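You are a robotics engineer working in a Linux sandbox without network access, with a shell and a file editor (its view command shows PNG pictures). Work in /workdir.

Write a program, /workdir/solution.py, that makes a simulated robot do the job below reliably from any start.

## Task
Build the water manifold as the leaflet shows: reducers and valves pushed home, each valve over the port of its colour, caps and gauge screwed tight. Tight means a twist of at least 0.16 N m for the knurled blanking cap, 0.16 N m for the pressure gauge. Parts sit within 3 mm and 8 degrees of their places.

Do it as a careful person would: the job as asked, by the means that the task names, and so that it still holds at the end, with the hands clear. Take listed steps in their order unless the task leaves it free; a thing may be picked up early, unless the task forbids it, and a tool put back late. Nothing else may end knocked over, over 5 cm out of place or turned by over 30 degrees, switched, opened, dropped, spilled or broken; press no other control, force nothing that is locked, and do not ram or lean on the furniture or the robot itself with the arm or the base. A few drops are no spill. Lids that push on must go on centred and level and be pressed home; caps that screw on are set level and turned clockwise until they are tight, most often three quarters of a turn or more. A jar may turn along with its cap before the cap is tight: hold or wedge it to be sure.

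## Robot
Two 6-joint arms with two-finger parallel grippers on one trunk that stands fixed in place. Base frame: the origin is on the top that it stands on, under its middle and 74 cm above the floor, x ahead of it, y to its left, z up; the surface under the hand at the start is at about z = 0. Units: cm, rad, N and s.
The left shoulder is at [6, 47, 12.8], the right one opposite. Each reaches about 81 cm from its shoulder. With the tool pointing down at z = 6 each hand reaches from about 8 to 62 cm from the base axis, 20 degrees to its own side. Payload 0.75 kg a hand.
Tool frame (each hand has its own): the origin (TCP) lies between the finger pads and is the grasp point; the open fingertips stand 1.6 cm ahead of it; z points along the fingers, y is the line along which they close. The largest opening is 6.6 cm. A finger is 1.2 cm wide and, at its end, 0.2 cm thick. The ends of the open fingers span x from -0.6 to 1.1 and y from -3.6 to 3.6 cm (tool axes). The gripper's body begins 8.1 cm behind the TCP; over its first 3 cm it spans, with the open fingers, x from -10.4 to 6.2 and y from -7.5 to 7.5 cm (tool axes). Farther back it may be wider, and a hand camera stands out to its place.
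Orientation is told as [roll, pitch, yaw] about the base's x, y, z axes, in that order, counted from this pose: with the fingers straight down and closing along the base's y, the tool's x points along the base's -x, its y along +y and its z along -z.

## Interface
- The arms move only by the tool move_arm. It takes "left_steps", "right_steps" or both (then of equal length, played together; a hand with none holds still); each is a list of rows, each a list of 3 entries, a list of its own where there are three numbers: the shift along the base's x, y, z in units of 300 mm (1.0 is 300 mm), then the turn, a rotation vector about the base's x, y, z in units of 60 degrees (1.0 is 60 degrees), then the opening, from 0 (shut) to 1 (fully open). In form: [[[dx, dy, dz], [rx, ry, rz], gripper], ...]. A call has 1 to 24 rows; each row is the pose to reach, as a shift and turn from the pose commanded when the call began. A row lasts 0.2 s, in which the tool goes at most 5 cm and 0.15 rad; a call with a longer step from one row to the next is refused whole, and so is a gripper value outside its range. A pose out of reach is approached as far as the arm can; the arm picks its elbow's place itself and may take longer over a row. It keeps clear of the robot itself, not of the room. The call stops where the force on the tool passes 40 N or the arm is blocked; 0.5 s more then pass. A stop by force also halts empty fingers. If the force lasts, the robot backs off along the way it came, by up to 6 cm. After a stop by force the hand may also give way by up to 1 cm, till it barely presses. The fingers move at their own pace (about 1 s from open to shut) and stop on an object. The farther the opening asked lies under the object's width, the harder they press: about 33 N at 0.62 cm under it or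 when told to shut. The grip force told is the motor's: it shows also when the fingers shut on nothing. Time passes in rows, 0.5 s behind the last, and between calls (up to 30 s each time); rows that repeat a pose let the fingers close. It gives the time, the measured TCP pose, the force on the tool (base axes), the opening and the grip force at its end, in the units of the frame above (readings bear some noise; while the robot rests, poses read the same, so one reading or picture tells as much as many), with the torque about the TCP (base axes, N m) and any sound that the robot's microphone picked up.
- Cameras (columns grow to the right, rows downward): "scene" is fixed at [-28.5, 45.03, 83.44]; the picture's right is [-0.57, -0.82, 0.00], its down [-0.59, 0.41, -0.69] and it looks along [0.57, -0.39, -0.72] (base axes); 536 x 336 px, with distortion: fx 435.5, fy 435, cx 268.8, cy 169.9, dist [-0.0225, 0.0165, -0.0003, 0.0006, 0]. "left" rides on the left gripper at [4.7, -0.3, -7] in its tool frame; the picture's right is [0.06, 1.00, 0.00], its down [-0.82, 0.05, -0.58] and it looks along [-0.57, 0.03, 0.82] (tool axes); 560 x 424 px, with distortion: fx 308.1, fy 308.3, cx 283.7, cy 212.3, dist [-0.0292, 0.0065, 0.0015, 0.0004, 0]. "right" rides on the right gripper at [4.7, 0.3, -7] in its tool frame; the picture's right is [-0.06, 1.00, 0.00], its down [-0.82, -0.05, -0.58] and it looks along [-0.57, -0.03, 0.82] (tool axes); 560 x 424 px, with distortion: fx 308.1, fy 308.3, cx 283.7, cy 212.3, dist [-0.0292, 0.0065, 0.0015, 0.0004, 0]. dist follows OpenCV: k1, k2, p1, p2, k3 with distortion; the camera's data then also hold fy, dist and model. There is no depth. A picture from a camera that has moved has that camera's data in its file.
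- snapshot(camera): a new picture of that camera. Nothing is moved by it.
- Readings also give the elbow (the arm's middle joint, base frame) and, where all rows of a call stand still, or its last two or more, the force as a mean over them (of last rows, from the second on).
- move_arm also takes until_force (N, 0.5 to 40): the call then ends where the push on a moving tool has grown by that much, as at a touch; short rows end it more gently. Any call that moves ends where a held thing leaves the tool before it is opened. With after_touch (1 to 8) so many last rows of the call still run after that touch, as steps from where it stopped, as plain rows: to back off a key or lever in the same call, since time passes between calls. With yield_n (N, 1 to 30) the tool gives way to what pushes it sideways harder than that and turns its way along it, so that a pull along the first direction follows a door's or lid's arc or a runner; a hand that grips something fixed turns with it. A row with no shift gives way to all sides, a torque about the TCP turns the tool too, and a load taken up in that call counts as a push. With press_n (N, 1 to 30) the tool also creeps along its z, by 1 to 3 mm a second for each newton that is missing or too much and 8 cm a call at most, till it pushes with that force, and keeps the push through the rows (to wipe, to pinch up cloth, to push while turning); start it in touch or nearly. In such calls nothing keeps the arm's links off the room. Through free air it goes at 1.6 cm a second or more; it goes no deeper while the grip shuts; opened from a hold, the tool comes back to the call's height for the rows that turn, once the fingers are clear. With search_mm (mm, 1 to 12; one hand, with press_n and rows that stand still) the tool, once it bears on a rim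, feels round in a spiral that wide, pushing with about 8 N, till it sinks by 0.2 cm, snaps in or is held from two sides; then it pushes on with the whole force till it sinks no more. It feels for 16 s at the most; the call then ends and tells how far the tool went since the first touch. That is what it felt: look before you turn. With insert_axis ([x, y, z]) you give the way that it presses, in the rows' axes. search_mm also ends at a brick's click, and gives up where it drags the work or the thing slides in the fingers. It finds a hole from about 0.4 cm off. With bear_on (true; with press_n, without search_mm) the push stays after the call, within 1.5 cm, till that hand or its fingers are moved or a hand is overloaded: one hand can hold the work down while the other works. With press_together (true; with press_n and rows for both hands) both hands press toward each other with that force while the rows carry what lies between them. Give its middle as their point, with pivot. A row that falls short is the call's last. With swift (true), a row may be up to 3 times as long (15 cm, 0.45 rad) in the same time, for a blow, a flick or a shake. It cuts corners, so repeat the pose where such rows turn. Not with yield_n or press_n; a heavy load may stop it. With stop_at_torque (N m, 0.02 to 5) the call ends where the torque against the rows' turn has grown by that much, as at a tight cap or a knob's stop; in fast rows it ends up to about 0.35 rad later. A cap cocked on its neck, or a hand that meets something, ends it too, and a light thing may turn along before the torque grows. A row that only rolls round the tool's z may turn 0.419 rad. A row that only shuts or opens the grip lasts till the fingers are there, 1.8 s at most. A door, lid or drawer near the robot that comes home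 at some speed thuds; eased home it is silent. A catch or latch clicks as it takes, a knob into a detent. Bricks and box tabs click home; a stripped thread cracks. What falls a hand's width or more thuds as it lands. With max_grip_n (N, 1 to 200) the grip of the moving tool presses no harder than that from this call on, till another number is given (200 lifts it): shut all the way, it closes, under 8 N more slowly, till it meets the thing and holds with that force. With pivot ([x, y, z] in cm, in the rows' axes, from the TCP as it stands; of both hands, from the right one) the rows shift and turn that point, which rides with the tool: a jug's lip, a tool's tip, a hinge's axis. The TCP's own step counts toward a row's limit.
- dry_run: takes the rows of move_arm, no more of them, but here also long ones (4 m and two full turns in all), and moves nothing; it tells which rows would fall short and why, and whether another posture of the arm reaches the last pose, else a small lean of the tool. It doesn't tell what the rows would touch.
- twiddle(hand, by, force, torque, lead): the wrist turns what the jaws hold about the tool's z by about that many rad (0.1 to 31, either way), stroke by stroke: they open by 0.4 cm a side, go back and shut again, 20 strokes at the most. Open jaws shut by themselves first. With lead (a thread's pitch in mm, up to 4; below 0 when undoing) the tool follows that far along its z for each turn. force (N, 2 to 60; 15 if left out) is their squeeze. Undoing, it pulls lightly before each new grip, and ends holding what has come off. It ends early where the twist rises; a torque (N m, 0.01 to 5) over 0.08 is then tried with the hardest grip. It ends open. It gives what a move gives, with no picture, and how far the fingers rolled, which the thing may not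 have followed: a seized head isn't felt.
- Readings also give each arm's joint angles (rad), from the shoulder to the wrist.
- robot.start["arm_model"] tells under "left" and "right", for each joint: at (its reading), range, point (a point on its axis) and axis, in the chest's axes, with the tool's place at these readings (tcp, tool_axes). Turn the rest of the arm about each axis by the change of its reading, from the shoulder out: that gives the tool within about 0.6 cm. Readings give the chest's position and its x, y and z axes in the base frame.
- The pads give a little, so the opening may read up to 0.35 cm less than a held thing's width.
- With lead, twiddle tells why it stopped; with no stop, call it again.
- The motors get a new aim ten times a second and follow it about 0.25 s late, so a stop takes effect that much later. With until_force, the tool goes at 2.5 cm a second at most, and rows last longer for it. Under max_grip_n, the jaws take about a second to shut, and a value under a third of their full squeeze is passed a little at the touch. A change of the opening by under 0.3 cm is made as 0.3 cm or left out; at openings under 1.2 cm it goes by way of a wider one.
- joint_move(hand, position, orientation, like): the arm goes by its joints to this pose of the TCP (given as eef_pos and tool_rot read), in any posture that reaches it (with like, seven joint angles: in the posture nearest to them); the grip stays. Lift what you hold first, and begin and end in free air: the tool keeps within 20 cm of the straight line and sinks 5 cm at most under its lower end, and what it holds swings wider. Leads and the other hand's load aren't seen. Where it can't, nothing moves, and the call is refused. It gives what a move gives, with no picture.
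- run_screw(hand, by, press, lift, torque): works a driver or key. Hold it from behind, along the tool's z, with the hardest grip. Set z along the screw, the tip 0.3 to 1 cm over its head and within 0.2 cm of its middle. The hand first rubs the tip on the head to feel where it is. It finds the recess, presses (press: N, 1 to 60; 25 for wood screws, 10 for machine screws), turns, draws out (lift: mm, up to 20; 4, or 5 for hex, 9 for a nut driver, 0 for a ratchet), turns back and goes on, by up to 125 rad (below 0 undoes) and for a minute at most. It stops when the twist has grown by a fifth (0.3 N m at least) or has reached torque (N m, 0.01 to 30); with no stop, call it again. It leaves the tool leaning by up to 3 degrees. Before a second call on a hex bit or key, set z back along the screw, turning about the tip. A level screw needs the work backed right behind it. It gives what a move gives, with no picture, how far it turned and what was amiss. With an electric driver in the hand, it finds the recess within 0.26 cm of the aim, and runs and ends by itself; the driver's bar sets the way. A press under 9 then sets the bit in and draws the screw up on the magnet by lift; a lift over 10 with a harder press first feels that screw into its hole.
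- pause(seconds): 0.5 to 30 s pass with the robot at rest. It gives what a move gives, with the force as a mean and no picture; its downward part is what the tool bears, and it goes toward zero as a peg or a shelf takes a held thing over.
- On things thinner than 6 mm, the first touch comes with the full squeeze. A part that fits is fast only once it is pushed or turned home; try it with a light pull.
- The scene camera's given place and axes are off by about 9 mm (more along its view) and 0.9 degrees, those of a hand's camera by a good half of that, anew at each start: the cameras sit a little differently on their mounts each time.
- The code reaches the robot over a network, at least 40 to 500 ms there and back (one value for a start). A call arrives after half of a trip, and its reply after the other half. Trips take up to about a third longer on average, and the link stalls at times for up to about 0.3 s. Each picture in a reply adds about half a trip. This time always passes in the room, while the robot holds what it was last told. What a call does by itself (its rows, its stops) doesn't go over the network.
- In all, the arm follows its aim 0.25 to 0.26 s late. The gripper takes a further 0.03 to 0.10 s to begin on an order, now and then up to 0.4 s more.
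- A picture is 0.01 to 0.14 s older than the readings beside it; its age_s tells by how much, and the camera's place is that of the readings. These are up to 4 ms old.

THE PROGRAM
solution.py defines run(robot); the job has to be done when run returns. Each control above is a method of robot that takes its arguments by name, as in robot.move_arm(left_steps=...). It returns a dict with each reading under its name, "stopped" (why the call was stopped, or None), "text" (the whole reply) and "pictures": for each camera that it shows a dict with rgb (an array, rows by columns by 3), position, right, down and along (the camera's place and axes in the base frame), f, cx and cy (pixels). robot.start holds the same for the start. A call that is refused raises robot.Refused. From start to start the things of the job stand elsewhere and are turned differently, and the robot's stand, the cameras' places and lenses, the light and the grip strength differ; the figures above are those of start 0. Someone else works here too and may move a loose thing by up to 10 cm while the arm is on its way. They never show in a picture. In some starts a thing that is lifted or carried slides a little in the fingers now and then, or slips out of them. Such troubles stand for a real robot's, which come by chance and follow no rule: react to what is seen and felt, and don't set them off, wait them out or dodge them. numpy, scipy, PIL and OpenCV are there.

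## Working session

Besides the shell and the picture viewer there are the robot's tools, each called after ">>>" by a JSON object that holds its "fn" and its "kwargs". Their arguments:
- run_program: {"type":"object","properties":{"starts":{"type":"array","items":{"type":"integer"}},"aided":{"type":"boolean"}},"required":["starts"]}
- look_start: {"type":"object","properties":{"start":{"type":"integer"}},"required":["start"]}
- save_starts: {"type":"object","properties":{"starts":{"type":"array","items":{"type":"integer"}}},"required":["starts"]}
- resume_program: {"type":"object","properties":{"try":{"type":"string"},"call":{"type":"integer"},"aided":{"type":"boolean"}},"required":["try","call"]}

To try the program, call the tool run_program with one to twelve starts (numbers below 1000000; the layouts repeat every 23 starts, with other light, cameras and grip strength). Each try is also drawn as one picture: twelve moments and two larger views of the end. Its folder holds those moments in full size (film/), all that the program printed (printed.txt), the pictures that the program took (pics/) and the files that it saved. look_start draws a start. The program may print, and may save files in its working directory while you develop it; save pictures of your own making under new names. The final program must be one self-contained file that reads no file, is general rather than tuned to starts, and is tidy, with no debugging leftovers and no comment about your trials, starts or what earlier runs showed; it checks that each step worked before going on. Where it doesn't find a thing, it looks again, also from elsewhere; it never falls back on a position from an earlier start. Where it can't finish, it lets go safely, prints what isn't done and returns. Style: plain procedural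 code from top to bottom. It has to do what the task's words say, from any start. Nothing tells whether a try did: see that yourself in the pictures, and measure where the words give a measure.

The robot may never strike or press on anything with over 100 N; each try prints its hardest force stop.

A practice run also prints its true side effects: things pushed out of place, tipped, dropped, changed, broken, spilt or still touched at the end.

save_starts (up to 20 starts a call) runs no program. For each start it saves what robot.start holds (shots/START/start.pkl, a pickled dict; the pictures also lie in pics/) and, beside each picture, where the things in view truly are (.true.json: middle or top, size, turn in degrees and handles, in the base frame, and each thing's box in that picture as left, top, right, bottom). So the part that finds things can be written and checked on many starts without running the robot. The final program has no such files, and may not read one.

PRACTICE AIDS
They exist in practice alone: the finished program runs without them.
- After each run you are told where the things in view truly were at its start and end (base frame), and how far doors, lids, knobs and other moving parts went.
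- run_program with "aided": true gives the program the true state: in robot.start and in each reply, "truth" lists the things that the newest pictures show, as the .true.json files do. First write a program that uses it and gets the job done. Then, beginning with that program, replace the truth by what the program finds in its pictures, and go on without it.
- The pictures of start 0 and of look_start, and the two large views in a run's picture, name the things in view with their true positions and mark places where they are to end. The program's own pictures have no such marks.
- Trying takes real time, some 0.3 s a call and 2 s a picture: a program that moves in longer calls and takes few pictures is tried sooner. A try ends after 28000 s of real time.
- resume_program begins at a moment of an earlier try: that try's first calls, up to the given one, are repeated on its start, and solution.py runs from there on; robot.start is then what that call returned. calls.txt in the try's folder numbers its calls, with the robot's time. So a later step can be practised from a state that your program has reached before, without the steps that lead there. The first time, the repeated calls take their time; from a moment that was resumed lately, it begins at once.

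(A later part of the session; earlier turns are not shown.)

```bash
cd /workdir && cat src/60_clear* src/30_manifold* && cat tmp/dev.py tmp/x.py tmp/e.py; cat lg.sh g.sh
```

```text
# ---------------------------------------------------------------- keeping clear

SEATED = dict(gauge=6.6, reducer=8.7, valve=13.2, cap=15.6)  # height of each part's middle when it is home
STEPS = [("gauge", "stud")] + [(name or colour, colour) for name in ("reducer", None, "cap") for colour in COLOURS]


@functools.lru_cache(maxsize=None)
def hand_balls(opening):
    """Balls that cover a gripper, in its tool frame; they are the more generous the farther from the fingertips."""
    balls = []
    for back in (0.15, 0.45, 0.85, 1.4, 2.1, 3.0, 4.2, 5.7, 7.5):
        radius = min(0.125 + 0.25 * back, 1.5)
        xs = np.linspace(-0.3 - 0.17 * back + 0.7 * radius, 0.85 + 0.24 * back - 0.7 * radius, 4 if back < 1 else 2)
        balls += [[x, side * (opening / 2 + radius), 1.6 - back, radius + 0.05 * back] for side in (1, -1) for x in xs]
    balls += [[x, y, -9.2, 2.0] for x in (-1.5, 1.5) for y in np.linspace(-6, 6, 6)]
    balls += [[4.7, 0, -8, 2.0], [-4.5, 0, -11, 2.6], [-8.3, 1, -10.5, 3.0], [-8.3, -1, -10.5, 3.0]]
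    return np.array(balls + [[0, 0, z, 4.0] for z in (-12.5, -15, -17.5, -20)])


def arm_balls(hand, q, opening, held=None, whole=False):
    elbow, wrist, pos, rot, _ = links(hand, q)
    local = hand_balls(round(opening, 1))
    if held:
        local = np.r_[local, spine(held)]
    arm = np.r_[np.linspace(wrist, elbow, 8), np.linspace(elbow, shoulder(hand), 8 * whole)]
    return np.r_[np.c_[local[:, :3] @ rot.T + pos, local[:, 3]], np.c_[arm, np.full(len(arm), 3.6)]]


def present_balls(job, hand, q, whole=False):
    held = job[hand]["holds"]
    return arm_balls(hand, q, job["reply"][hand + "_grip_width"] if held else job[hand]["opening"], held, whole)


def seated_part(job, name, station):
    """A part where it is to end; a valve's lever points to the labels."""
    pos = on_manifold(job["manifold"], [0, STATIONS[station], SEATED[kind_of(name)]])
    return dict(name=name, station=station, pose=(pos, turn_z(job["manifold"][2] + np.pi)))


def surroundings(job, without=None, more=()):
    """The boxes and balls on the bench, leaving out one loose part or counting in parts yet to be mounted."""
    boxes = list(job["scenery"])
    if job["manifold"] is not None:
        for y, half in ((0, [5, 20, 1.2]), (0, [1.9, 18.8, 4.8]), (0, [2.7, 12, 3]), (3.5, [1.7, 12.2, 7.4]), (-14, [0.8, 0.8, 6.3])):
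            boxes.append(box(on_manifold(job["manifold"], [0, y, 0]), half, turn_z(job["manifold"][2])))
    parts = [part for part in job["parts"] + job["mounted"] + list(more) if part is not without]
    return boxes, np.concatenate([spine(part) for part in parts] + [[[0, 0, -99, 0]]])


def with_arm(world, balls):
    return world[0], np.r_[world[1], balls]


def clearance(world, balls):
    return min(box_gap(world[0], balls), gap_between(balls, world[1]))


def travel(job, hand, pose):
    """Move the tool to a pose along a way that keeps clear of all that is known."""
    start, goal = joints(job, hand), joints_for(hand, *pose)
    if goal is None:
        raise RuntimeError(f"the {hand} arm doesn't reach {np.round(pose[0])}")
    other = OTHER[hand]
    world = with_arm(surroundings(job), present_balls(job, other, joints(job, other), whole=True))
    ends = [(forward(hand, q)[0], clearance(world, present_balls(job, hand, q)) - 0.4) for q in (start, goal)]

    def clear(q):
        pos = forward(hand, q)[0]
        margin = min([2.2] + [gap + 0.12 * np.linalg.norm(pos - end) for end, gap in ends])
        return clearance(world, present_balls(job, hand, q)) > margin

    lift, draws = -SHOULDER, np.random.default_rng(0)
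    ways = [[]] + [way for up in (0.12, 0.24, 0.4) for way in (
        [(start + goal) / 2 + up * lift], [start + up * lift], [goal + up * lift], [start + up * lift, goal + up * lift])]
    for scatter in np.linspace(0.3, 1.5, 150):
        ways.append([end + 0.25 * lift + scatter * draws.normal(0, [0.2, 0.15, 0.2, 0.2, 0.2, 0.1]) for end in (start, goal)])
    for way in ways:
        stops = [start] + [np.clip(q, JOINT_LOW, JOINT_HIGH) for q in way] + [goal]
        if all(clear(q) for a, b in zip(stops, stops[1:]) for q in steps_between(hand, a, b, 2.0)):
            return follow(job, hand, stops[1:])
    raise RuntimeError(f"the {hand} arm has no clear way to {np.round(pose[0])}")


def park(job, hand):
    home = np.array([22.0, 38.0 * SIDE[hand], 27.0])
    if np.linalg.norm(tool_pose(job, hand)[0] - home) > 4:
        travel(job, hand, (home, TOOL_DOWN))


# ---------------------------------------------------------------- the manifold

STATIONS = dict(blue=14.0, green=7.0, yellow=0.0, red=-7.0, stud=-14.0)
COLOURS = ("blue", "green", "yellow", "red")
RING_TOP, STUD_TOP = 7.32, 6.2


def circle(centre, radius, count):
    """Points and tangents of a level circle."""
    angles = np.linspace(0, 2 * np.pi, count, endpoint=False)
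    out = np.c_[np.cos(angles), np.sin(angles), np.zeros(count)]
    return centre + radius * out, np.cross(UP, out)


def segment(start, end, count):
    """Points and tangents along a straight edge, short of its corners."""
    start, end = np.array(start, float), np.array(end, float)
    return start + np.outer((np.arange(count) + 1) / (count + 1), end - start), np.tile(unit(end - start), (count, 1))


def joined(pieces):
    return [np.concatenate(column) for column in zip(*pieces)]


def manifold_marks():
    """The sharp edges of the manifold in its own frame: port rings, labels and screw heads."""
    pieces = [circle([x, y, 1.24], 0.37, 8) for x in (-3.8, 3.8) for y in (-18.8, 18.8)]
    for name, y in STATIONS.items():
        corners = np.array([[-1, -1, 0], [1, -1, 0], [1, 1, 0], [-1, 1, 0]]) * [0.72, 2.52, 0] + [-3.8, y, 1.22]
        pieces += [segment(corners[k - 1], corners[k], count) for k, count in enumerate((7, 3, 7, 3))]
        if name in COLOURS:
            rim, bore = circle([0, y, RING_TOP], 1.56, 24), circle([0, y, RING_TOP], 1.125, 24)
            pieces += [rim, (bore[0], -bore[1])]
    return joined(pieces)


MARKS = manifold_marks()


def on_manifold(manifold, points):
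    """Base-frame places of points in the frame of the manifold, which stands at (x, y, yaw)."""
    return np.asarray(points, float) @ turn_z(manifold[2]).T + [manifold[0], manifold[1], 0]


def manifold_outline(manifold, view):
    points, tangents = MARKS
    eye = (view["eye"] - [manifold[0], manifold[1], 0]) @ turn_z(manifold[2])
    at_bar = points + (eye - points) * ((RING_TOP - points[:, 2]) / (eye[2] - points[:, 2]))[:, None]
    wall_hidden = np.sum(np.cross(tangents, UP) * unit(eye - points), 1) < 0.08
    visible = np.where(points[:, 2] > 5, wall_hidden, np.sign(points[:, 0]) * at_bar[:, 0] > 1.5)
    return on_manifold(manifold, points), tangents @ turn_z(manifold[2]).T, visible


def finger_outline(view):
    edges = [finger_edges(view["width"], side, 3.0) for side in (1, -1)]
    points, tangents = joined([segment(edge[k], edge[k + 1], 10) for edge in edges for k in (0, 1, 3)])
    return points @ view["tool"][1].T + view["tool"][0], tangents @ view["tool"][1].T, np.ones(len(points), bool)


def port_rings(view):
    """The blue, green and red port rings in a view, as (colour, pixel of the middle)."""
    rings = []
    for colour in ("blue", "green", "red"):
        for pixels in blobs(view["masks"][colour], 40):
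            flat = on_level(view, pixels, RING_TOP - 0.1)[:, :2]
            middle = np.linalg.lstsq(np.c_[2 * flat, np.ones(len(flat))], np.sum(flat**2, 1), rcond=None)[0][:2]
            radii = np.linalg.norm(flat - middle, axis=1)
            sectors = np.unique(np.floor(np.arctan2(*(flat - middle).T) / np.pi * 6))
            if 1.1 < radii.mean() < 1.65 and radii.std() < 0.23 and len(sectors) >= 10:
                rings.append((colour, project(view, np.r_[middle, RING_TOP - 0.1])))
    return rings


def calibrate(job, views):
    """Find the manifold and, with it, each arm's joint offsets and camera mount. False if it isn't seen enough."""
    for hand in SIDE:
        job[hand]["seat"] = np.mean([view["seat"] for view in views if view["hand"] == hand], 0)
    for view in views:
        seat_camera(view, job[view["hand"]]["seat"])
        place_camera(view, np.zeros(6), np.zeros(6))
    sights = [(view, colour, pixel) for view in views for colour, pixel in port_rings(view)]
    guesses = np.array([on_level(view, pixel, RING_TOP)[0, :2] - [0, STATIONS[colour]]
                        for view, colour, pixel in sights]).reshape(-1, 2)
    if any(sum(view["hand"] == hand for view, _, _ in sights) < 4 for hand in SIDE):
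        return False
    start = np.r_[np.median(guesses, 0), np.zeros(25)]
    spread = np.r_[5, 5, 0.2, np.tile(np.r_[np.radians([2.5] * 6), [0.5] * 3, np.radians([0.5] * 3)], 2)]

    def placed(values, view):
        own = values[3:15] if view["hand"] == "left" else values[15:]
        return place_camera(view, own[:6], own[6:])

    def ring_cost(values):
        miss = np.concatenate([project(placed(values, view), on_manifold(values, [0, STATIONS[colour], RING_TOP - 0.1]))
                               - pixel for view, colour, pixel in sights]) / 2
        return np.r_[np.sign(miss) * np.sqrt(2 * np.hypot(1, miss) - 2), (values - start) / spread]

    def outline(values, view):
        placed(values, view)
        return finger_outline(view) if "only_fingers" in view else manifold_outline(values, view)

    rough = least_squares(ring_cost, start, x_scale=spread, max_nfev=60).x
    near = [view for view in views if in_picture(view, project(view, outline(rough, view)[0])).sum() > 30]
    for view in views:
        mask_fingers(placed(rough, view), 25)
    values = fit_outline(near, outline, start, spread, (6, 4, 3), rough)[0]
    for hand in SIDE:
        own = [view for view in views if view["hand"] == hand]
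        fingers = np.median([view["rgb"] for view in own], 0)
        near += [dict(own[0], rgb=fingers, fingers=0 * own[0]["fingers"], only_fingers=True)] * 2
    values, share, _ = fit_outline(near, outline, start, spread, (10, 5, 3, 2, 2), values)
    job["manifold"] = values[:3]
    for hand, own in (("left", values[3:15]), ("right", values[15:])):
        job[hand].update(offset=own[:6], mount=own[6:])
    for view in views:
        mask_fingers(placed(values, view))
    return share


# ======== development wrappers (not part of the program)
import time, pickle, traceback, inspect as _insp, os
np.set_printoptions(suppress=True,linewidth=220,precision=2)
T0=time.time(); OUT=open('out.txt','a'); DEPTH=[0]; JOB=[None]; CALLS=[0]; TRUTH=[[]]; PICS=[0]
def log(*a):
    j=JOB[0]; print('%4d %6.1f'%(CALLS[0],j['reply']['clock'] if j else 0),'  '*DEPTH[0]+' '.join(str(x) for x in a),file=OUT,flush=True)
def brief(x):
    if isinstance(x,dict):
        if 'robot' in x: return ''
        if 'rgb' in x: return 'view'
        if 'name' in x and 'pose' in x: return x['name']+str(np.round(x['pose'][0],1))
        if 'clock' in x: return 'STOP:'+x['stopped'][:90] if x['stopped'] else 'ok'
        return '{}'
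    if isinstance(x,np.ndarray): return str(np.round(x,2)) if x.size<7 else ''
    if isinstance(x,list) and x and isinstance(x[0],np.ndarray): return '%drows'%len(x)
    if isinstance(x,(tuple,list)): return '('+','.join(brief(v) for v in x[:4])+')'
    if isinstance(x,(float,np.floating)): return '%.3f'%x
    return str(x)[:20] if not callable(x) else ''
def state(hand):
    j=JOB[0]; r=j['reply']; p,R=tool_pose(j,hand)
    return 'tcp %s z %s q5 %.2f F %s tw %.2f w %.2f %s'%(p,R[:2,2].round(3),joints(j,hand)[5],np.round(r[hand+'_contact_force']).astype(int),twist(j,hand),r[hand+'_grip_width'],r.get('heard') or '')
def wrap(name,enter=False,st=False):
    f=globals()[name]
    def g(*a,**k):
        head=name+' '+' '.join(filter(None,[brief(x) for x in a]+['%s=%s'%(n,brief(v)) for n,v in k.items()]))
        c0=CALLS[0]
        if enter: log('>',head); DEPTH[0]+=1
        try: r=f(*a,**k)
        except Exception as e:
            log('!!',name,repr(e)[:200]); raise
        finally:
            if enter: DEPTH[0]-=1
        if not enter: log(head,'->',brief(r),'[%d]'%(CALLS[0]-c0),state(a[1]) if st else '')
        elif r is not None: log('<',name,brief(r))
        return r
    globals()[name]=g
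class Spy:
    def __init__(s,robot): s.r=robot; s.start=robot.start; s.Refused=robot.Refused
    def __getattr__(s,n):
        f=getattr(s.r,n)
        def g(**k):
            r=f(**k); CALLS[0]+=1
            if n=='snapshot': PICS[0]+=1; TRUTH[0]=r.get('truth',[])
            if r.get('stopped') or r.get('heard'): log('   reply:',r.get('stopped'),r.get('heard'))
            return r
        return g
_look=look; VIEWS=[]
def look(job,hand):
    v=_look(job,hand); os.makedirs('views',exist_ok=True); tag='%04d'%CALLS[0]; v['tag']=tag
    keep={k:x for k,x in v.items() if k not in('rgb','masks','fingers')}; keep['rgb']=cv2.imencode('.png',np.clip(v['rgb'][:,:,::-1],0,255).astype(np.uint8))[1]; keep['truth']=TRUTH[0]; keep['fits']=[]
    v['keep']=keep; pickle.dump(keep,open('views/'+tag+'.pkl','wb'))
    return v
_locate=locate
def locate(view,name,pose,axes,shift,tilt,kind=None):
    r=_locate(view,name,pose,axes,shift,tilt,kind); p=r[0]; floor=-9
    if 'keep' in view:
        view['keep']['fits'].append(dict(args=(name,pose,axes,shift,tilt,kind,floor),result=r,fingers=cv2.imencode('.png',view['fingers'])[1])); pickle.dump(view['keep'],open('views/'+view['tag']+'.pkl','wb'))
    T=sorted([t for t in TRUTH[0] if label(name) in t['name']],key=lambda t:np.linalg.norm(np.array(t['centre'])-p[0]))[:1]
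    c=p[0]+(.63*p[1][:,0] if name in COLOURS else 0)
    log('locate',name,kind or '','sure %.2f'%r[1],'at',p[0],'moved',(p[0]-pose[0])@axes,np.degrees(turn_vector(p[1]@pose[1].T)@axes).round(1),'tilt %.1f yaw %.1f'%(np.degrees(np.arccos(p[1][2,2])),np.degrees(np.arctan2(p[1][1,0],p[1][0,0]))),*['| err %s tilt %s yaw %s'%(c-t['centre'],t['tilt'],t['yaw']) for t in T])
    return r
_nudge=nudge
def nudge(job,hand,goal):
    _nudge(job,hand,goal)
    if _insp.stack()[1].function!='settle': log('nudge',forward(hand,goal)[0],state(hand))
_seen=seen_mouth
def seen_mouth(job,view,station):
    r=_seen(job,view,station); log('mouth',station,r,None if r is None else r-known_mouth(job,station)); return r
def checkpoint(job):
    os.makedirs('ck',exist_ok=True); pickle.dump({k:v for k,v in job.items() if k not in('robot','reply')},open('ck/%04d.pkl'%CALLS[0],'wb'))
for n in 'first_survey search look_round clear_the_way pick put_down hand_over fetch enter set_on push_home screw_tight take_hold check_in_place tighten_cap tighten_gauge turn_valve work_in lever_error back_off let_go withdraw mount'.split(): wrap(n,True)
for n in 'settle press roll grip steady_twist strain'.split(): wrap(n,False,True)
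for n in 'calibrate choose_grasp free_place plan_hand_over lever_yaw'.split(): wrap(n)
def ckwrap(name):
    f=globals()[name]
    def g(job,*a,**k): checkpoint(job); return f(job,*a,**k)
    globals()[name]=g
for n in 'mount set_on screw_tight tighten_cap hand_over clear_the_way back_off put_down'.split(): ckwrap(n)
_stock=take_stock
def take_stock(job,views):
    _stock(job,views); log('stock',job['manifold'],len(views),' '.join('%s(%.0f,%.0f)%.2f'%(p['name'][:3],*p['pose'][0][:2],p['score']) for p in job['parts']))
    for h in SIDE: log('  ',h,np.degrees(job[h]['offset']),job[h]['mount'][:3],np.degrees(job[h]['mount'][3:]))
_new=new_job
def new_job(robot):
    JOB[0]=_new(robot); return JOB[0]
def resumed(robot,path):
    job=JOB[0]=dict(pickle.load(open(path,'rb')),robot=Spy(robot),reply=robot.start); CALLS[0]=int(os.path.basename(path)[:4]); return job
_run=run
def run(robot):
    try: _run(Spy(robot))
    except Exception: log(traceback.format_exc()); print(traceback.format_exc()[-300:])
    log('end real %d pics %d'%(time.time()-T0,PICS[0]))
def tr(job,h,name,tag=''):
    s=job['robot'].snapshot(camera=h); p=tool_pose(job,h)[0]
    T=sorted([t for t in s.get('truth',[]) if name in t['name']],key=lambda t:np.linalg.norm(np.array(t['centre'])-p))
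    log(tag,state(h),'truth',[(t['centre'],t['yaw'],t['tilt']) for t in T[:1]]); return T[0] if T else None
def cv(job,h,col,tag=''):
    s=job['robot'].snapshot(camera=h); p=tool_pose(job,h)[0]
    c,v=[min([t for t in s.get('truth',[]) if n in t['name']],key=lambda t:np.linalg.norm(np.array(t['centre'])-p),default=None) for n in('blanking',col+' valve')]
    log(tag,state(h),*(['cap',c['centre'],'valve',v['centre'],v['yaw'],'tilt',v['tilt'],'rel',(c['yaw']-v['yaw']+180)%360-180] if c and v else []))
def truth_of(name,near):
    return min([t for t in TRUTH[0] if name in t['name']],key=lambda t:np.linalg.norm(np.array(t['centre'])-near),default=None)
_le=lever_error
def lever_error(job,h,cap):
    r=_le(job,h,cap); c,v=truth_of('blanking',cap['pose'][0]),truth_of(cap['station']+' valve',cap['pose'][0])
    if c and v: log('LEVER',cap['station'],h,'seen %.0f true %.0f'%(np.degrees(r),(v['yaw']+270)%360-180),'z',v['centre'][2],c['centre'][2],'tilt',v['tilt'],'rel',(c['yaw']-v['yaw']+180)%360-180)
    return r
_tc=tighten_cap
def tighten_cap(job,h,part):
    job['robot'].snapshot(camera=h); c,v=truth_of('blanking',part['pose'][0]),truth_of(part['station']+' valve',part['pose'][0])
    if c and v: log('LEVER',part['station'],h,'snug true %.0f'%((v['yaw']+270)%360-180),'z',v['centre'][2],c['centre'][2],'tilt',v['tilt'],'rel',(c['yaw']-v['yaw']+180)%360-180)
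    return _tc(job,h,part)
_strain=strain
def strain(job,h,aims):
    r=_strain(job,h,aims); fn=[f.function for f in _insp.stack()[1:4]]
    if 'work_in' in fn or 'push_home' in fn:
        part=job['mounted'][-1]; job['robot'].snapshot(camera=h); t=truth_of(label(part['name']),part['pose'][0])
        log('PUSH','work' if 'work_in' in fn else 'tips',part['name'],part['station'],h,r,state(h),'|',t and (t['centre'][2],t['tilt'],t['yaw']))
    return r
#!/bin/bash
# lg.sh RUN FROMCALL [TOCALL]: the newest stretch of a run's log
awk -v a=${2:-0} -v b=${3:-99999} '$1 ~ /^[0-9]+$/ {c=$1; if (c<last) n=0; last=c} c>=a && c<=b {L[n++]=$0} END{for(i=0;i<n;i++) print L[i]}' /workdir/runs/$1*/out.txt | sed -E 's/ +/ /g; s/\[ /[/g; s/ \]/]/g; s/the commanded pose is.*one//' | cut -c1-${W:-210}
#!/bin/bash
# g.sh RUNGLOB PATTERN: compact grep of logs
for d in /workdir/runs/$1; do echo "== ${d##*/}"; grep -h -E "$2" $d/out.txt | sed -E 's/ +/ /g; s/\[ /[/g; s/ \]/]/g; s/the commanded pose is.*one//; s/\(the readings[^)]*\)//' | sed -E "${3:-s/^//}" | cut -c1-${W:-200}; done
```

```bash
cd /workdir && cat src/40_parts* src/50_find*; cat tmp/p5.py
```

```text
# ---------------------------------------------------------------- the parts

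# Each part's frame has its origin in the middle and z toward its upper end; a valve's lever is on its +x side.
# A shape is a list of cylinders on that axis: (from z, to z, radius).
# "plugged" is what shows of a reducer in its port, and "capped" is a valve with its cap on.
SHAPES = dict(reducer=[(-3.66, 0.11, 1.08), (0.43, 3.7, 0.735)], plugged=[(-1.35, 0.11, 1.08), (0.43, 3.7, 0.735)],
              valve=[(-2.76, 1.6, 1.335), (1.6, 2.82, 1.28)], cap=[(-0.8, 0.55, 1.7), (0.55, 0.8, 1.585)],
              capped=[(-2.76, 1.6, 1.335), (1.6, 2.95, 1.7), (2.95, 3.2, 1.585)], gauge=[(-0.5, 1.6, 2.5)])
BOTTOM = dict(gauge=-1.6, reducer=-3.7, valve=-2.78, cap=-0.8)
TOP_WIDTH = dict(reducer=1.5, valve=2.6, cap=3.2, gauge=5.0)  # what the fingers span on a part's upper end
TOP_MARK = dict(reducer=0.605, plugged=0.605, valve=0.8, gauge=2.22)  # radius of the bore or dial in the upper face
LEVER = np.array([[2.05, -0.66, -1.41], [2.64, 0.66, 1.19]])
WITH_LEVER, LYING, ALIKE = ("valve", "capped"), ("reducer", "valve"), ("reducer", "cap")
LEVER_DROOP = np.radians(13)
REST_HEIGHT = dict(reducer=1.1, valve=1.35, cap=0.8, gauge=1.6)
PAINT = dict(blue="blue", green="green", red="red", yellow="gold", reducer="copper", cap="gold", gauge="white")


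def kind_of(name):
    return "valve" if name in COLOURS else name


def label(name):
    return name + " valve" if name in COLOURS else name


def inside_part(kind, points, shrink=0.05):
    radius, z = np.hypot(points[..., 0], points[..., 1]), points[..., 2]
    inside = np.any([(radius < r - shrink) & (z > low + shrink) & (z < high - shrink)
                     for low, high, r in SHAPES[kind]], 0)
    if kind in WITH_LEVER:
        inside |= np.all((points > LEVER[0] + shrink) & (points < LEVER[1] - shrink), -1)
    return inside


def part_outline(kind, pos, rot, view):
    """The rims, flanks and lever edges of a part at a pose, and which of them the part itself doesn't hide."""
    eye = (view["eye"] - pos) @ rot
    far = np.hypot(eye[0], eye[1])
    pieces = [circle([0, 0, SHAPES[kind][-1][1]], TOP_MARK[kind], 32)] if kind in TOP_MARK else []
    for low, high, radius in SHAPES[kind]:
        pieces += [circle([0, 0, z], radius - 0.03, 28) for z in (low, high)]
        for side in (1, -1):
            angle = np.arctan2(eye[1], eye[0]) + side * np.arccos(min(radius / far, 1))
            x, y = radius * np.cos(angle), radius * np.sin(angle)
            pieces.append(segment([x, y, low], [x, y, high], int(5 * (high - low))))
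    if kind in WITH_LEVER:
        for x in LEVER[:, 0]:
            corners = [[x, LEVER[j, 1], LEVER[k, 2]] for j, k in ((0, 0), (1, 0), (1, 1), (0, 1))]
            pieces += [segment(corners[k - 1], corners[k], count) for k, count in enumerate((10, 4, 10, 4))]
    points, tangents = joined(pieces)
    sight = unit(eye - points)
    rays = points[:, None] + np.array([0.15, 0.3, 0.6, 1.0, 1.5, 2.2, 3.0, 4.0])[:, None] * sight[:, None]
    visible = ~inside_part(kind, rays).any(1) & (abs(np.sum(tangents * sight, 1)) < 0.96)
    if kind in ("reducer", "plugged") and eye[2] > 6:  # seen end on, the thin rim would be taken for the bore's edge
        visible &= (points[:, 2] < 3.69) | (np.hypot(points[:, 0], points[:, 1]) < 0.65)
    return points @ rot.T + pos, tangents @ rot.T, visible


def colour_scorer(view, name, kind):
    """A function that tells, for a pose, by how many pixels the part's colours prevail in its silhouette, and of how many."""
    free = (view["fingers"] == 0) & ~view["masks"]["dark"]
    body, top = (free * (2.0 * view["masks"][paint] - 1) for paint in (PAINT[name], "gold" if kind == "capped" else "white"))
    shape = [(1.6, 1.6, 2.22)] if kind == "gauge" else SHAPES[kind]
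    solids = [(np.r_[circle([0, 0, low], radius, 14)[0], circle([0, 0, high], radius, 14)[0]], 2 if k and kind in WITH_LEVER else 1)
              for k, (low, high, radius) in enumerate(shape)]
    if kind in WITH_LEVER:
        solids.append((np.array(list(itertools.product(*LEVER.T))), 1))
    if kind in TOP_MARK and kind != "gauge":
        solids.append((circle([0, 0, shape[-1][1]], TOP_MARK[kind], 14)[0], 0))

    def score(pos, rot):
        labels, eye = np.zeros(free.shape, np.uint8), (view["eye"] - pos) @ rot
        for corners, paint in sorted(solids, key=lambda solid: -np.linalg.norm(solid[0].mean(0) - eye)):
            hull = cv2.convexHull(np.rint(4 * project(view, corners @ rot.T + pos)).astype(np.int32))
            cv2.fillConvexPoly(labels, hull, paint, shift=2)
        column, line, width, height = cv2.boundingRect(labels)
        window = np.s_[line:line + height, column:column + width]
        labels = labels[window]
        return body[window][labels == 1].sum() + top[window][labels == 2].sum(), np.count_nonzero(labels[free[window]]) + 1

    return score


def edge_scorer(view, kind, pose, blur):
    """A function that tells, for many small shifts and turns of a part at once, how well its outline lies on edges."""
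    points, tangents, visible = part_outline(kind, *pose, view)
    points, tangents = points[visible], tangents[visible]
    nx, ny = (unit(project(view, points + 0.01 * tangents) - project(view, points))[:, ::-1] * [1, -1]).T
    smooth = cv2.GaussianBlur(np.sqrt(view["rgb"]), (0, 0), blur)
    gx, gy = (cv2.Sobel(smooth, -1, dx, 1 - dx) * blur / 8 for dx in (1, 0))
    slopes = np.dstack([np.sum(a * b, 2) for a, b in ((gx, gx), (gx, gy), (gy, gy))])
    slopes[view["fingers"] > 0] = 0.03, 0, 0.03

    def score(shifts, turns):
        moved = (points - pose[0]) @ Rotation.from_rotvec(-turns).as_matrix() + (pose[0] + shifts)[:, None]
        across = np.sum(sample(slopes, project(view, moved)) * np.c_[nx * nx, 2 * nx * ny, ny * ny], 2)
        return np.mean(across / (across + 0.08), 1)

    return score


def best_guess(rate, spread, count):
    """The values with the highest rating, sought by drawing ever closer round the best so far."""
    draws, centre, scatter = np.random.default_rng(0), np.zeros(len(spread)), 1.2 * spread
    for _ in range(6):
        tries = np.r_[[centre], centre + scatter * draws.standard_normal((count, len(spread)))]
        best = tries[np.argsort(0.003 * np.sum((tries / spread) ** 2, 1) - rate(tries))[:8]]
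        centre, scatter = best[0], 0.6 * best.std(0) + 0.3 * scatter
    return centre


def locate(view, name, pose, axes, shift, tilt, kind=None):
    """A part's pose in a view, from a guess that is off by about so many cm and degrees on the given axes.

    Also returns how sure it is, from 0 to 1: the share of the outline that meets an edge, if the colours agree.
    """
    def moved(values):
        return pose[0] + axes @ values[:3], turn(axes @ values[3:]) @ pose[1]

    def outline(values, view):
        return part_outline(kind, *moved(values), view)

    kind, spread = kind or kind_of(name), np.r_[shift, np.radians(tilt)]
    colours, edges = colour_scorer(view, name, kind), edge_scorer(view, kind, pose, 2.0)
    area, fits = colours(*pose)[1], [(-9.0, pose, 0.0)]
    for guess in (best_guess(lambda tries: [colours(*moved(values))[0] / area for values in tries], spread, 70),
                  best_guess(lambda tries: edges(tries[:, :3] @ axes.T, tries[:, 3:] @ axes.T), spread, 1200), np.zeros(6)):
        values, share, met = fit_outline([view], outline, np.zeros(6), spread, (5, 3, 2, 2), guess)
        agreement = np.divide(*colours(*moved(values)))
        if met > 15 and agreement > -0.2:
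            fits.append((share + 0.3 * agreement - 0.003 * np.sum((values / spread) ** 2), moved(values), share))
    return max(fits, key=lambda fit: fit[0])[1:]


def resting_pose(kind, place, heading, side=1):
    """A part on the bench: caps and the gauge stand, the others lie with their upper end along the heading."""
    pos = np.r_[place[:2], REST_HEIGHT[kind]]
    if kind in ("cap", "gauge"):
        return pos, np.eye(3)
    droop = LEVER_DROOP if kind == "valve" else 0.0
    lever = np.array([0, side * np.cos(droop), -np.sin(droop)])
    return pos, turn_z(heading) @ np.c_[lever, np.cross([1, 0, 0], lever), [1, 0, 0]]


def locate_resting(view, part):
    kind = kind_of(part["name"])
    along = unit(part["pose"][1][:, 2 if kind in LYING else 0] * [1, 1, 0])
    tilt = dict(reducer=[0.01, 0.1, 5], valve=[1, 0.1, 5]).get(kind, [0.01] * 3)
    return locate(view, part["name"], part["pose"], np.c_[along, np.cross(UP, along), UP], [0.3, 0.3, 0.03], tilt)


# ---------------------------------------------------------------- finding things

BENCH = (-8.0, 68.0, -60.0, 60.0)


def level_grid(area, cell, height):
    xs, ys = np.arange(area[0], area[1], cell), np.arange(area[2], area[3], cell)
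    return np.stack(np.broadcast_arrays(xs[:, None], ys[None], float(height)), -1)


def crosses_box(points, eye, low, high):
    """Whether the line from each point to the eye passes through a box."""
    step = eye - points + 1e-9
    near, far = (low - points) / step, (high - points) / step
    return np.maximum(np.minimum(near, far).max(-1), 0) < np.minimum(np.maximum(near, far).min(-1), 1)


def top_view(job, views, grid):
    """For each colour, the share of the views that show it at each point of a level grid; NaN where none sees it."""
    names = ("blue", "green", "red", "copper", "gold", "white", "wood")
    total, weight = np.zeros(grid.shape[:2] + (len(names),), np.float32), np.zeros(grid.shape[:2], np.float32)
    centre, axes = np.r_[job["manifold"][:2], 0], turn_z(job["manifold"][2])
    bulk = np.array([2.9, 19, 16.8] if job["mounted"] else [2.2, 19, 7.6])
    for view in views:
        pixels = project(view, grid)
        cells = in_picture(view, pixels)
        points, (columns, rows) = grid[cells], np.rint(pixels[cells]).astype(int).T
        hidden = crosses_box((points - centre) @ axes, (view["eye"] - centre) @ axes, -bulk * [1, 1, 0], bulk)
        sight = view["eye"] - points
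        worth = (~hidden & (view["fingers"][rows, columns] == 0)) * sight[:, 2] ** 3 / np.sum(sight**2, 1) ** 2.5
        total[cells] += worth[:, None] * np.stack([view["masks"][name][rows, columns] for name in names], 1)
        weight[cells] += worth * np.where(view["masks"]["dark"][rows, columns], 0.3, 1)
    return {name: total[..., k] / np.where(weight > 0, weight, np.nan) for k, name in enumerate(names)}


def stencils(kind, heading, cell):
    """A resting part seen from above: the cells of its colour, of its white neck, and around it."""
    reach = int(5.0 / cell)
    x, y = np.mgrid[-reach:reach + 1, -reach:reach + 1] * cell
    along, across = x * np.cos(heading) + y * np.sin(heading), abs(y * np.cos(heading) - x * np.sin(heading))
    if kind in ("cap", "gauge"):
        out = np.hypot(x, y) - (1.6 if kind == "cap" else 2.2)
    else:
        out = np.min([np.maximum(abs(along - (low + high) / 2) - (high - low) / 2, across - radius)
                      for low, high, radius in SHAPES[kind]], 0)
    neck = (kind == "valve") & (along > 1.6)
    return [(mask / max(mask.sum(), 1)).astype(np.float32)
            for mask in ((out < 0) & ~neck, (out < 0) & neck, (out > 0) & (out < 0.7))]


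def best_matches(maps, name, cell, count):
    """The places and headings where a part's stencil fits the top view best, as (score, row, column, heading)."""
    kind = kind_of(name)
    own, white = np.nan_to_num(maps[PAINT[name]], nan=0.3), np.nan_to_num(maps["white"], nan=0.3)
    headings = np.radians(np.arange(0, 360, 7.5)) if kind in ("reducer", "valve") else [0.0]
    shapes = [stencils(kind, heading, cell) for heading in headings]
    found, reach = [], len(shapes[0][0]) // 2
    for pixels in blobs(np.nan_to_num(maps[PAINT[name]]) > 0.5, int(1.5 / cell**2)):
        (left, top), (right, bottom) = np.maximum(pixels.min(0) - reach, 0), pixels.max(0) + reach + 1
        window = np.s_[top:bottom, left:right]
        scores = np.array([cv2.filter2D(own[window], -1, body - neck - around) if kind != "valve" else
                           cv2.filter2D(own[window], -1, 0.8 * body - 0.2 * neck - 0.6 * around)
                           + cv2.filter2D(white[window], -1, 0.45 * neck - 0.4 * around) - 0.2
                           for body, neck, around in shapes])
        for _ in range(count):
            k, i, j = np.unravel_index(scores.argmax(), scores.shape)
            found.append((scores[k, i, j], top + i, left + j, headings[k]))
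            scores[:, max(i - reach // 3, 0):i + reach // 3 + 1, max(j - reach // 3, 0):j + reach // 3 + 1] = -1
    return sorted(found, reverse=True)


def spine(part, step=0.5):
    """Balls (x, y, z, radius) that together fill out a part."""
    pos, rot = part["pose"]
    kind = kind_of(part["name"])
    if kind in ("cap", "gauge"):
        low, high, radius = SHAPES[kind][0][0], SHAPES[kind][-1][1], TOP_WIDTH[kind] / 2
        half = (high - low) / 2
        balls = [[*point, 1.15 * half] for point in circle([0, 0, low + half], radius - half, 12)[0]]
    else:
        balls = [[0, 0, z, radius + 0.05] for low, high, radius in SHAPES[kind]
                 for z in np.arange(low + 0.5 * radius, high - 0.5 * radius + step / 2, step)]
    if kind == "valve":
        balls += [[2.3, y, z, 0.45] for y in (-0.35, 0.35) for z in (-1, -0.35, 0.35, 1)]
    balls = np.array(balls)
    return np.c_[balls[:, :3] @ rot.T + pos, balls[:, 3]]


def gap_between(balls, others):
    return np.min(np.linalg.norm(balls[:, None, :3] - others[:, :3], axis=2) - balls[:, 3:] - others[:, 3])


def find_parts(job, views, area=BENCH, cell=0.2):
    """The loose parts that the views show in an area of the bench, the best matches first.

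    A match that a close look has refuted before gives way to any other in its place.
    """
    grid = level_grid(area, cell, 1.25)
    low, high = top_view(job, views, grid), top_view(job, views, grid + 1.95 * UP)
    on_board = (grid - on_manifold(job["manifold"], [0, 0, 0])) @ turn_z(job["manifold"][2])
    low["white"][(abs(on_board[..., 0] + 3.8) < 1.1) & (abs(on_board[..., 1]) < 20)] = 0  # a label is no valve's neck
    matches = [(score + 0.15 * (name in COLOURS), name, grid[i, j], heading) for name in PAINT
               for score, i, j, heading in best_matches(high if name == "gauge" else low, name, cell,
                                                        2 if name in ("reducer", "cap") else 1) if score > 0.45]

    def share(colour, points):
        values = sample(low[colour], (points[:, 1::-1] - grid[0, 0, 1::-1]) / cell)
        return np.mean(values[np.isfinite(values)]) if np.isfinite(values).any() else 0.0

    def rank(match):
        return 0.3 * any(name == match[1] and np.linalg.norm(place - match[2]) < 2 for name, place in job["refuted"]) - match[0]

    parts = []
    for score, name, place, heading in sorted(matches, key=rank):
        part = max((dict(name=name, score=score, pose=resting_pose(kind_of(name), place, heading, side))
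                    for side in (1, -1)), key=lambda option: share(PAINT[name], spine(option)[-8:]))
        on_bench = share("wood", circle(place, 4.2, 36)[0]) > 0.4 and box_gap(job["scenery"], np.r_[place, 0][None]) > 0
        if on_bench and all(gap_between(spine(part), spine(other)) > -0.7 for other in parts):
            parts.append(part)
    return parts


def box(centre, half, axes=np.eye(3), rounding=0.0):
    return np.array(centre, float), np.array(half, float), axes, rounding


def box_gap(boxes, balls):
    """The least distance from any of the balls to any of the boxes."""
    centres, halves, axes, roundings = (np.array(column) for column in zip(*boxes))
    out = abs((balls[None, :, :3] - centres[:, None]) @ axes) - halves[:, None]
    distance = np.linalg.norm(np.maximum(out, 0), axis=2) + np.minimum(out.max(2), 0)
    return np.min(distance - roundings[:, None] - balls[:, 3])


STAND = [box([0, 0, -10], [200, 200, 10.1]), box([0, 0, 0], [0, 0, 90], rounding=2.6), box([0, 0, 2], [0, 0, 3], rounding=4.6),
         *(box(shoulder(hand) * [1, 1, 0], [7, 7, 0], rounding=3.0) for hand in SIDE),
         *(box(shoulder(hand) * [1, 1, 0], [0, 0, 13], rounding=6.5) for hand in SIDE)]
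UNSEEN_LEAFLET = box([60.2, 0, 9.6], [10, 36, 15], turn_y(np.radians(24)))


def find_scenery(job, views, cell=0.4):
    """Boxes round the bench, the robot's stand, the leaflet and the carton."""
    boxes = list(STAND)
    grid = level_grid((36, 72, -58, 58), cell, 0)
    maps = [top_view(job, [view], grid) for view in views]
    covered = ~np.any([m["wood"] > 0.5 for m in maps], 0) & np.any([np.isfinite(m["wood"]) for m in maps], 0)
    white, green = (np.any([m[colour] > 0.5 for m in maps], 0) & covered for colour in ("white", "green"))
    offsets = level_grid((-10, 10.1, -24, 24.1), cell, 0)
    fronts = []
    for yaw in np.radians(np.arange(-24, 25, 2)):
        depth, across, _ = np.moveaxis(offsets @ turn_z(yaw), -1, 0)
        strip = np.sign(depth) * (abs(depth) < 2.5) * (abs(across) < 21)
        scores = cv2.filter2D(white.astype(np.float32), -1, strip / np.sum(strip > 0), borderType=cv2.BORDER_CONSTANT)
        fronts.append((scores.max(), yaw, scores.argmax()))
    score, yaw, index = max(fronts)
    face = turn_z(yaw) @ turn_y(np.radians(24))
    boxes.append(box(grid.reshape(-1, 3)[index] + face @ [10, 0, 15], [10.4, 21.7, 15], face) if score > 0.3 else UNSEEN_LEAFLET)
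    for pixels in blobs(cv2.dilate(green.astype(np.uint8), np.ones((3, 3))), 60):
        points = grid[pixels[:, 1], pixels[:, 0]]
        low, high = points.min(0), points.max(0) + [5, 0, 11]
        if np.ptp(points, axis=0).max() > 9:
            boxes.append(box((low + high) / 2, (high - low) / 2))
    return boxes
import sys; S=sys.argv[1:]; sys.argv=sys.argv[:1]
exec(open('p2.py').read().split('for s in map')[0])
import traceback
for s in map(int,S):
    job=mk(s); print(s,job['manifold'].round(2))
    try:
        clear_the_way(job)
        for n,st in STEPS:
            if not any(p['name']==n for p in job['parts']): job['mounted'].append(seated_part(job,n,st)); continue
            mount(job,n,st)
    except RuntimeError as e:
        print('  FAIL',n,st,e,[f.name for f in traceback.extract_tb(e.__traceback__)][1:],pickers(job,n,st))
        for p in job['parts']:
            if p['name']==n:
                print('   ',p['pose'][0].round(1),p['pose'][1][:,2].round(2),[[(lambda g:g and (round(g['cost']),g['drag']))(best_grasp(job,h,p,m,surroundings(job,p))) for h in SIDE] for m in(False,True)])
        pickle.dump(job,open('fail%d.pkl'%s,'wb'))
```

```bash
cd /workdir && cat tmp/p2.py
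```

```text
# dry simulation of the whole plan with ideal motion and perception
from p1 import *
import off
G=off.__dict__
N=[0]
def follow(job,h,w,stride=3.5): setq(job,h,w[-1]); N[0]+=1
def set_opening(job,h,o): job[h]['opening']=min(o,6.6); job['reply'][h+'_grip_width']=min(o,6.6)
def settle(job,h,p,R,*a):
    q=inverse(h,p,R)
    if joints_for(h,p,R) is None and (not a or a[0]<1): print('   limit',h,p,q)
    setq(job,h,q); return 0
def grip(job,h,w): job['reply'][h+'_grip_width']=w; job[h]['opening']=0; return True
def tour(job,h,poses,cam):
    n=0
    for pose in poses:
        q=joints_for(h,*pose)
        if q is not None and clearance(surroundings(job),present_balls(job,h,q))>1.5: travel(job,h,pose); n+=1
    park(job,h); return n
def press(job,h,*a,**k):
    job['heard']='snap'; p,R=tool_pose(job,h); settle(job,h,p-UP*(1.2 if kind_of(job[h]['holds']['name']) in LYING else .3),R)
G.update(follow=follow,set_opening=set_opening,settle=settle,grip=grip,look=lambda j,h:None,find_again=lambda j,h,p:p,locate_resting=lambda v,p:(p['pose'],1),look_at_held=lambda j,h:None,update_parts=lambda *a:None,relax=lambda *a:None,
  locate=lambda v,n,p,*a:(p,1),seen_mouth=lambda j,v,s:known_mouth(j,s),press=press,roll=lambda *a,**k:dict(stopped=1),steady_twist=lambda *a:1)
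def work_in(job,h,home): job['heard']='snap'
E=[0]
def lever_yaw(*a): E[0]+=1; return np.pi+(-.5,0)[E[0]%2==0],1
def turn_till_snug(job,h): return True
G.update(work_in=work_in,press=lambda *a,**k:None,strain=lambda *a:True,pushing=lambda j,h,q,*a:q,lever_yaw=lever_yaw,edge_scorer=lambda *a:None,best_guess=lambda *a:0,fit_outline=lambda *a:(np.zeros(3),1,1),turn_till_snug=turn_till_snug,nudge=lambda j,h,q:setq(j,h,q))
_pd=G['put_down']
def put_down(job,h,t): a=job[h]['holds']['lay'][0]; _pd(job,h,t); print('   moved',job['parts'][-1]['name'],a[:2].round(),job['parts'][-1]['pose'][0][:2],h,t)
G['put_down']=put_down
for s in map(int,sys.argv[1:]):
    job=mk(s); t0=time.time(); print(s,job['manifold'].round(1))
    try:
        j0=dict(job,manifold=None,parts=[],scenery=STAND+[UNSEEN_LEAFLET,box([24.5,0,0],[12.5,33,8])])
        o=[tour(j0,h,lookouts(h,LOOKOUT_SHIFTS[0]),0) for h in SIDE]+[tour(job,h,manifold_lookouts(job,h),0) for h in SIDE]
        clear_the_way(job)
        for n,st in STEPS:
            if not any(p['name']==n for p in job['parts']): job['mounted'].append(seated_part(job,n,st)); continue
            mount(job,n,st)
        for h in SIDE: park(job,h); set_opening(job,h,6.6)
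        print('   done',o,'%.0fs'%(time.time()-t0))
    except RuntimeError as e: print('   FAIL',len(job['mounted']),e)
```

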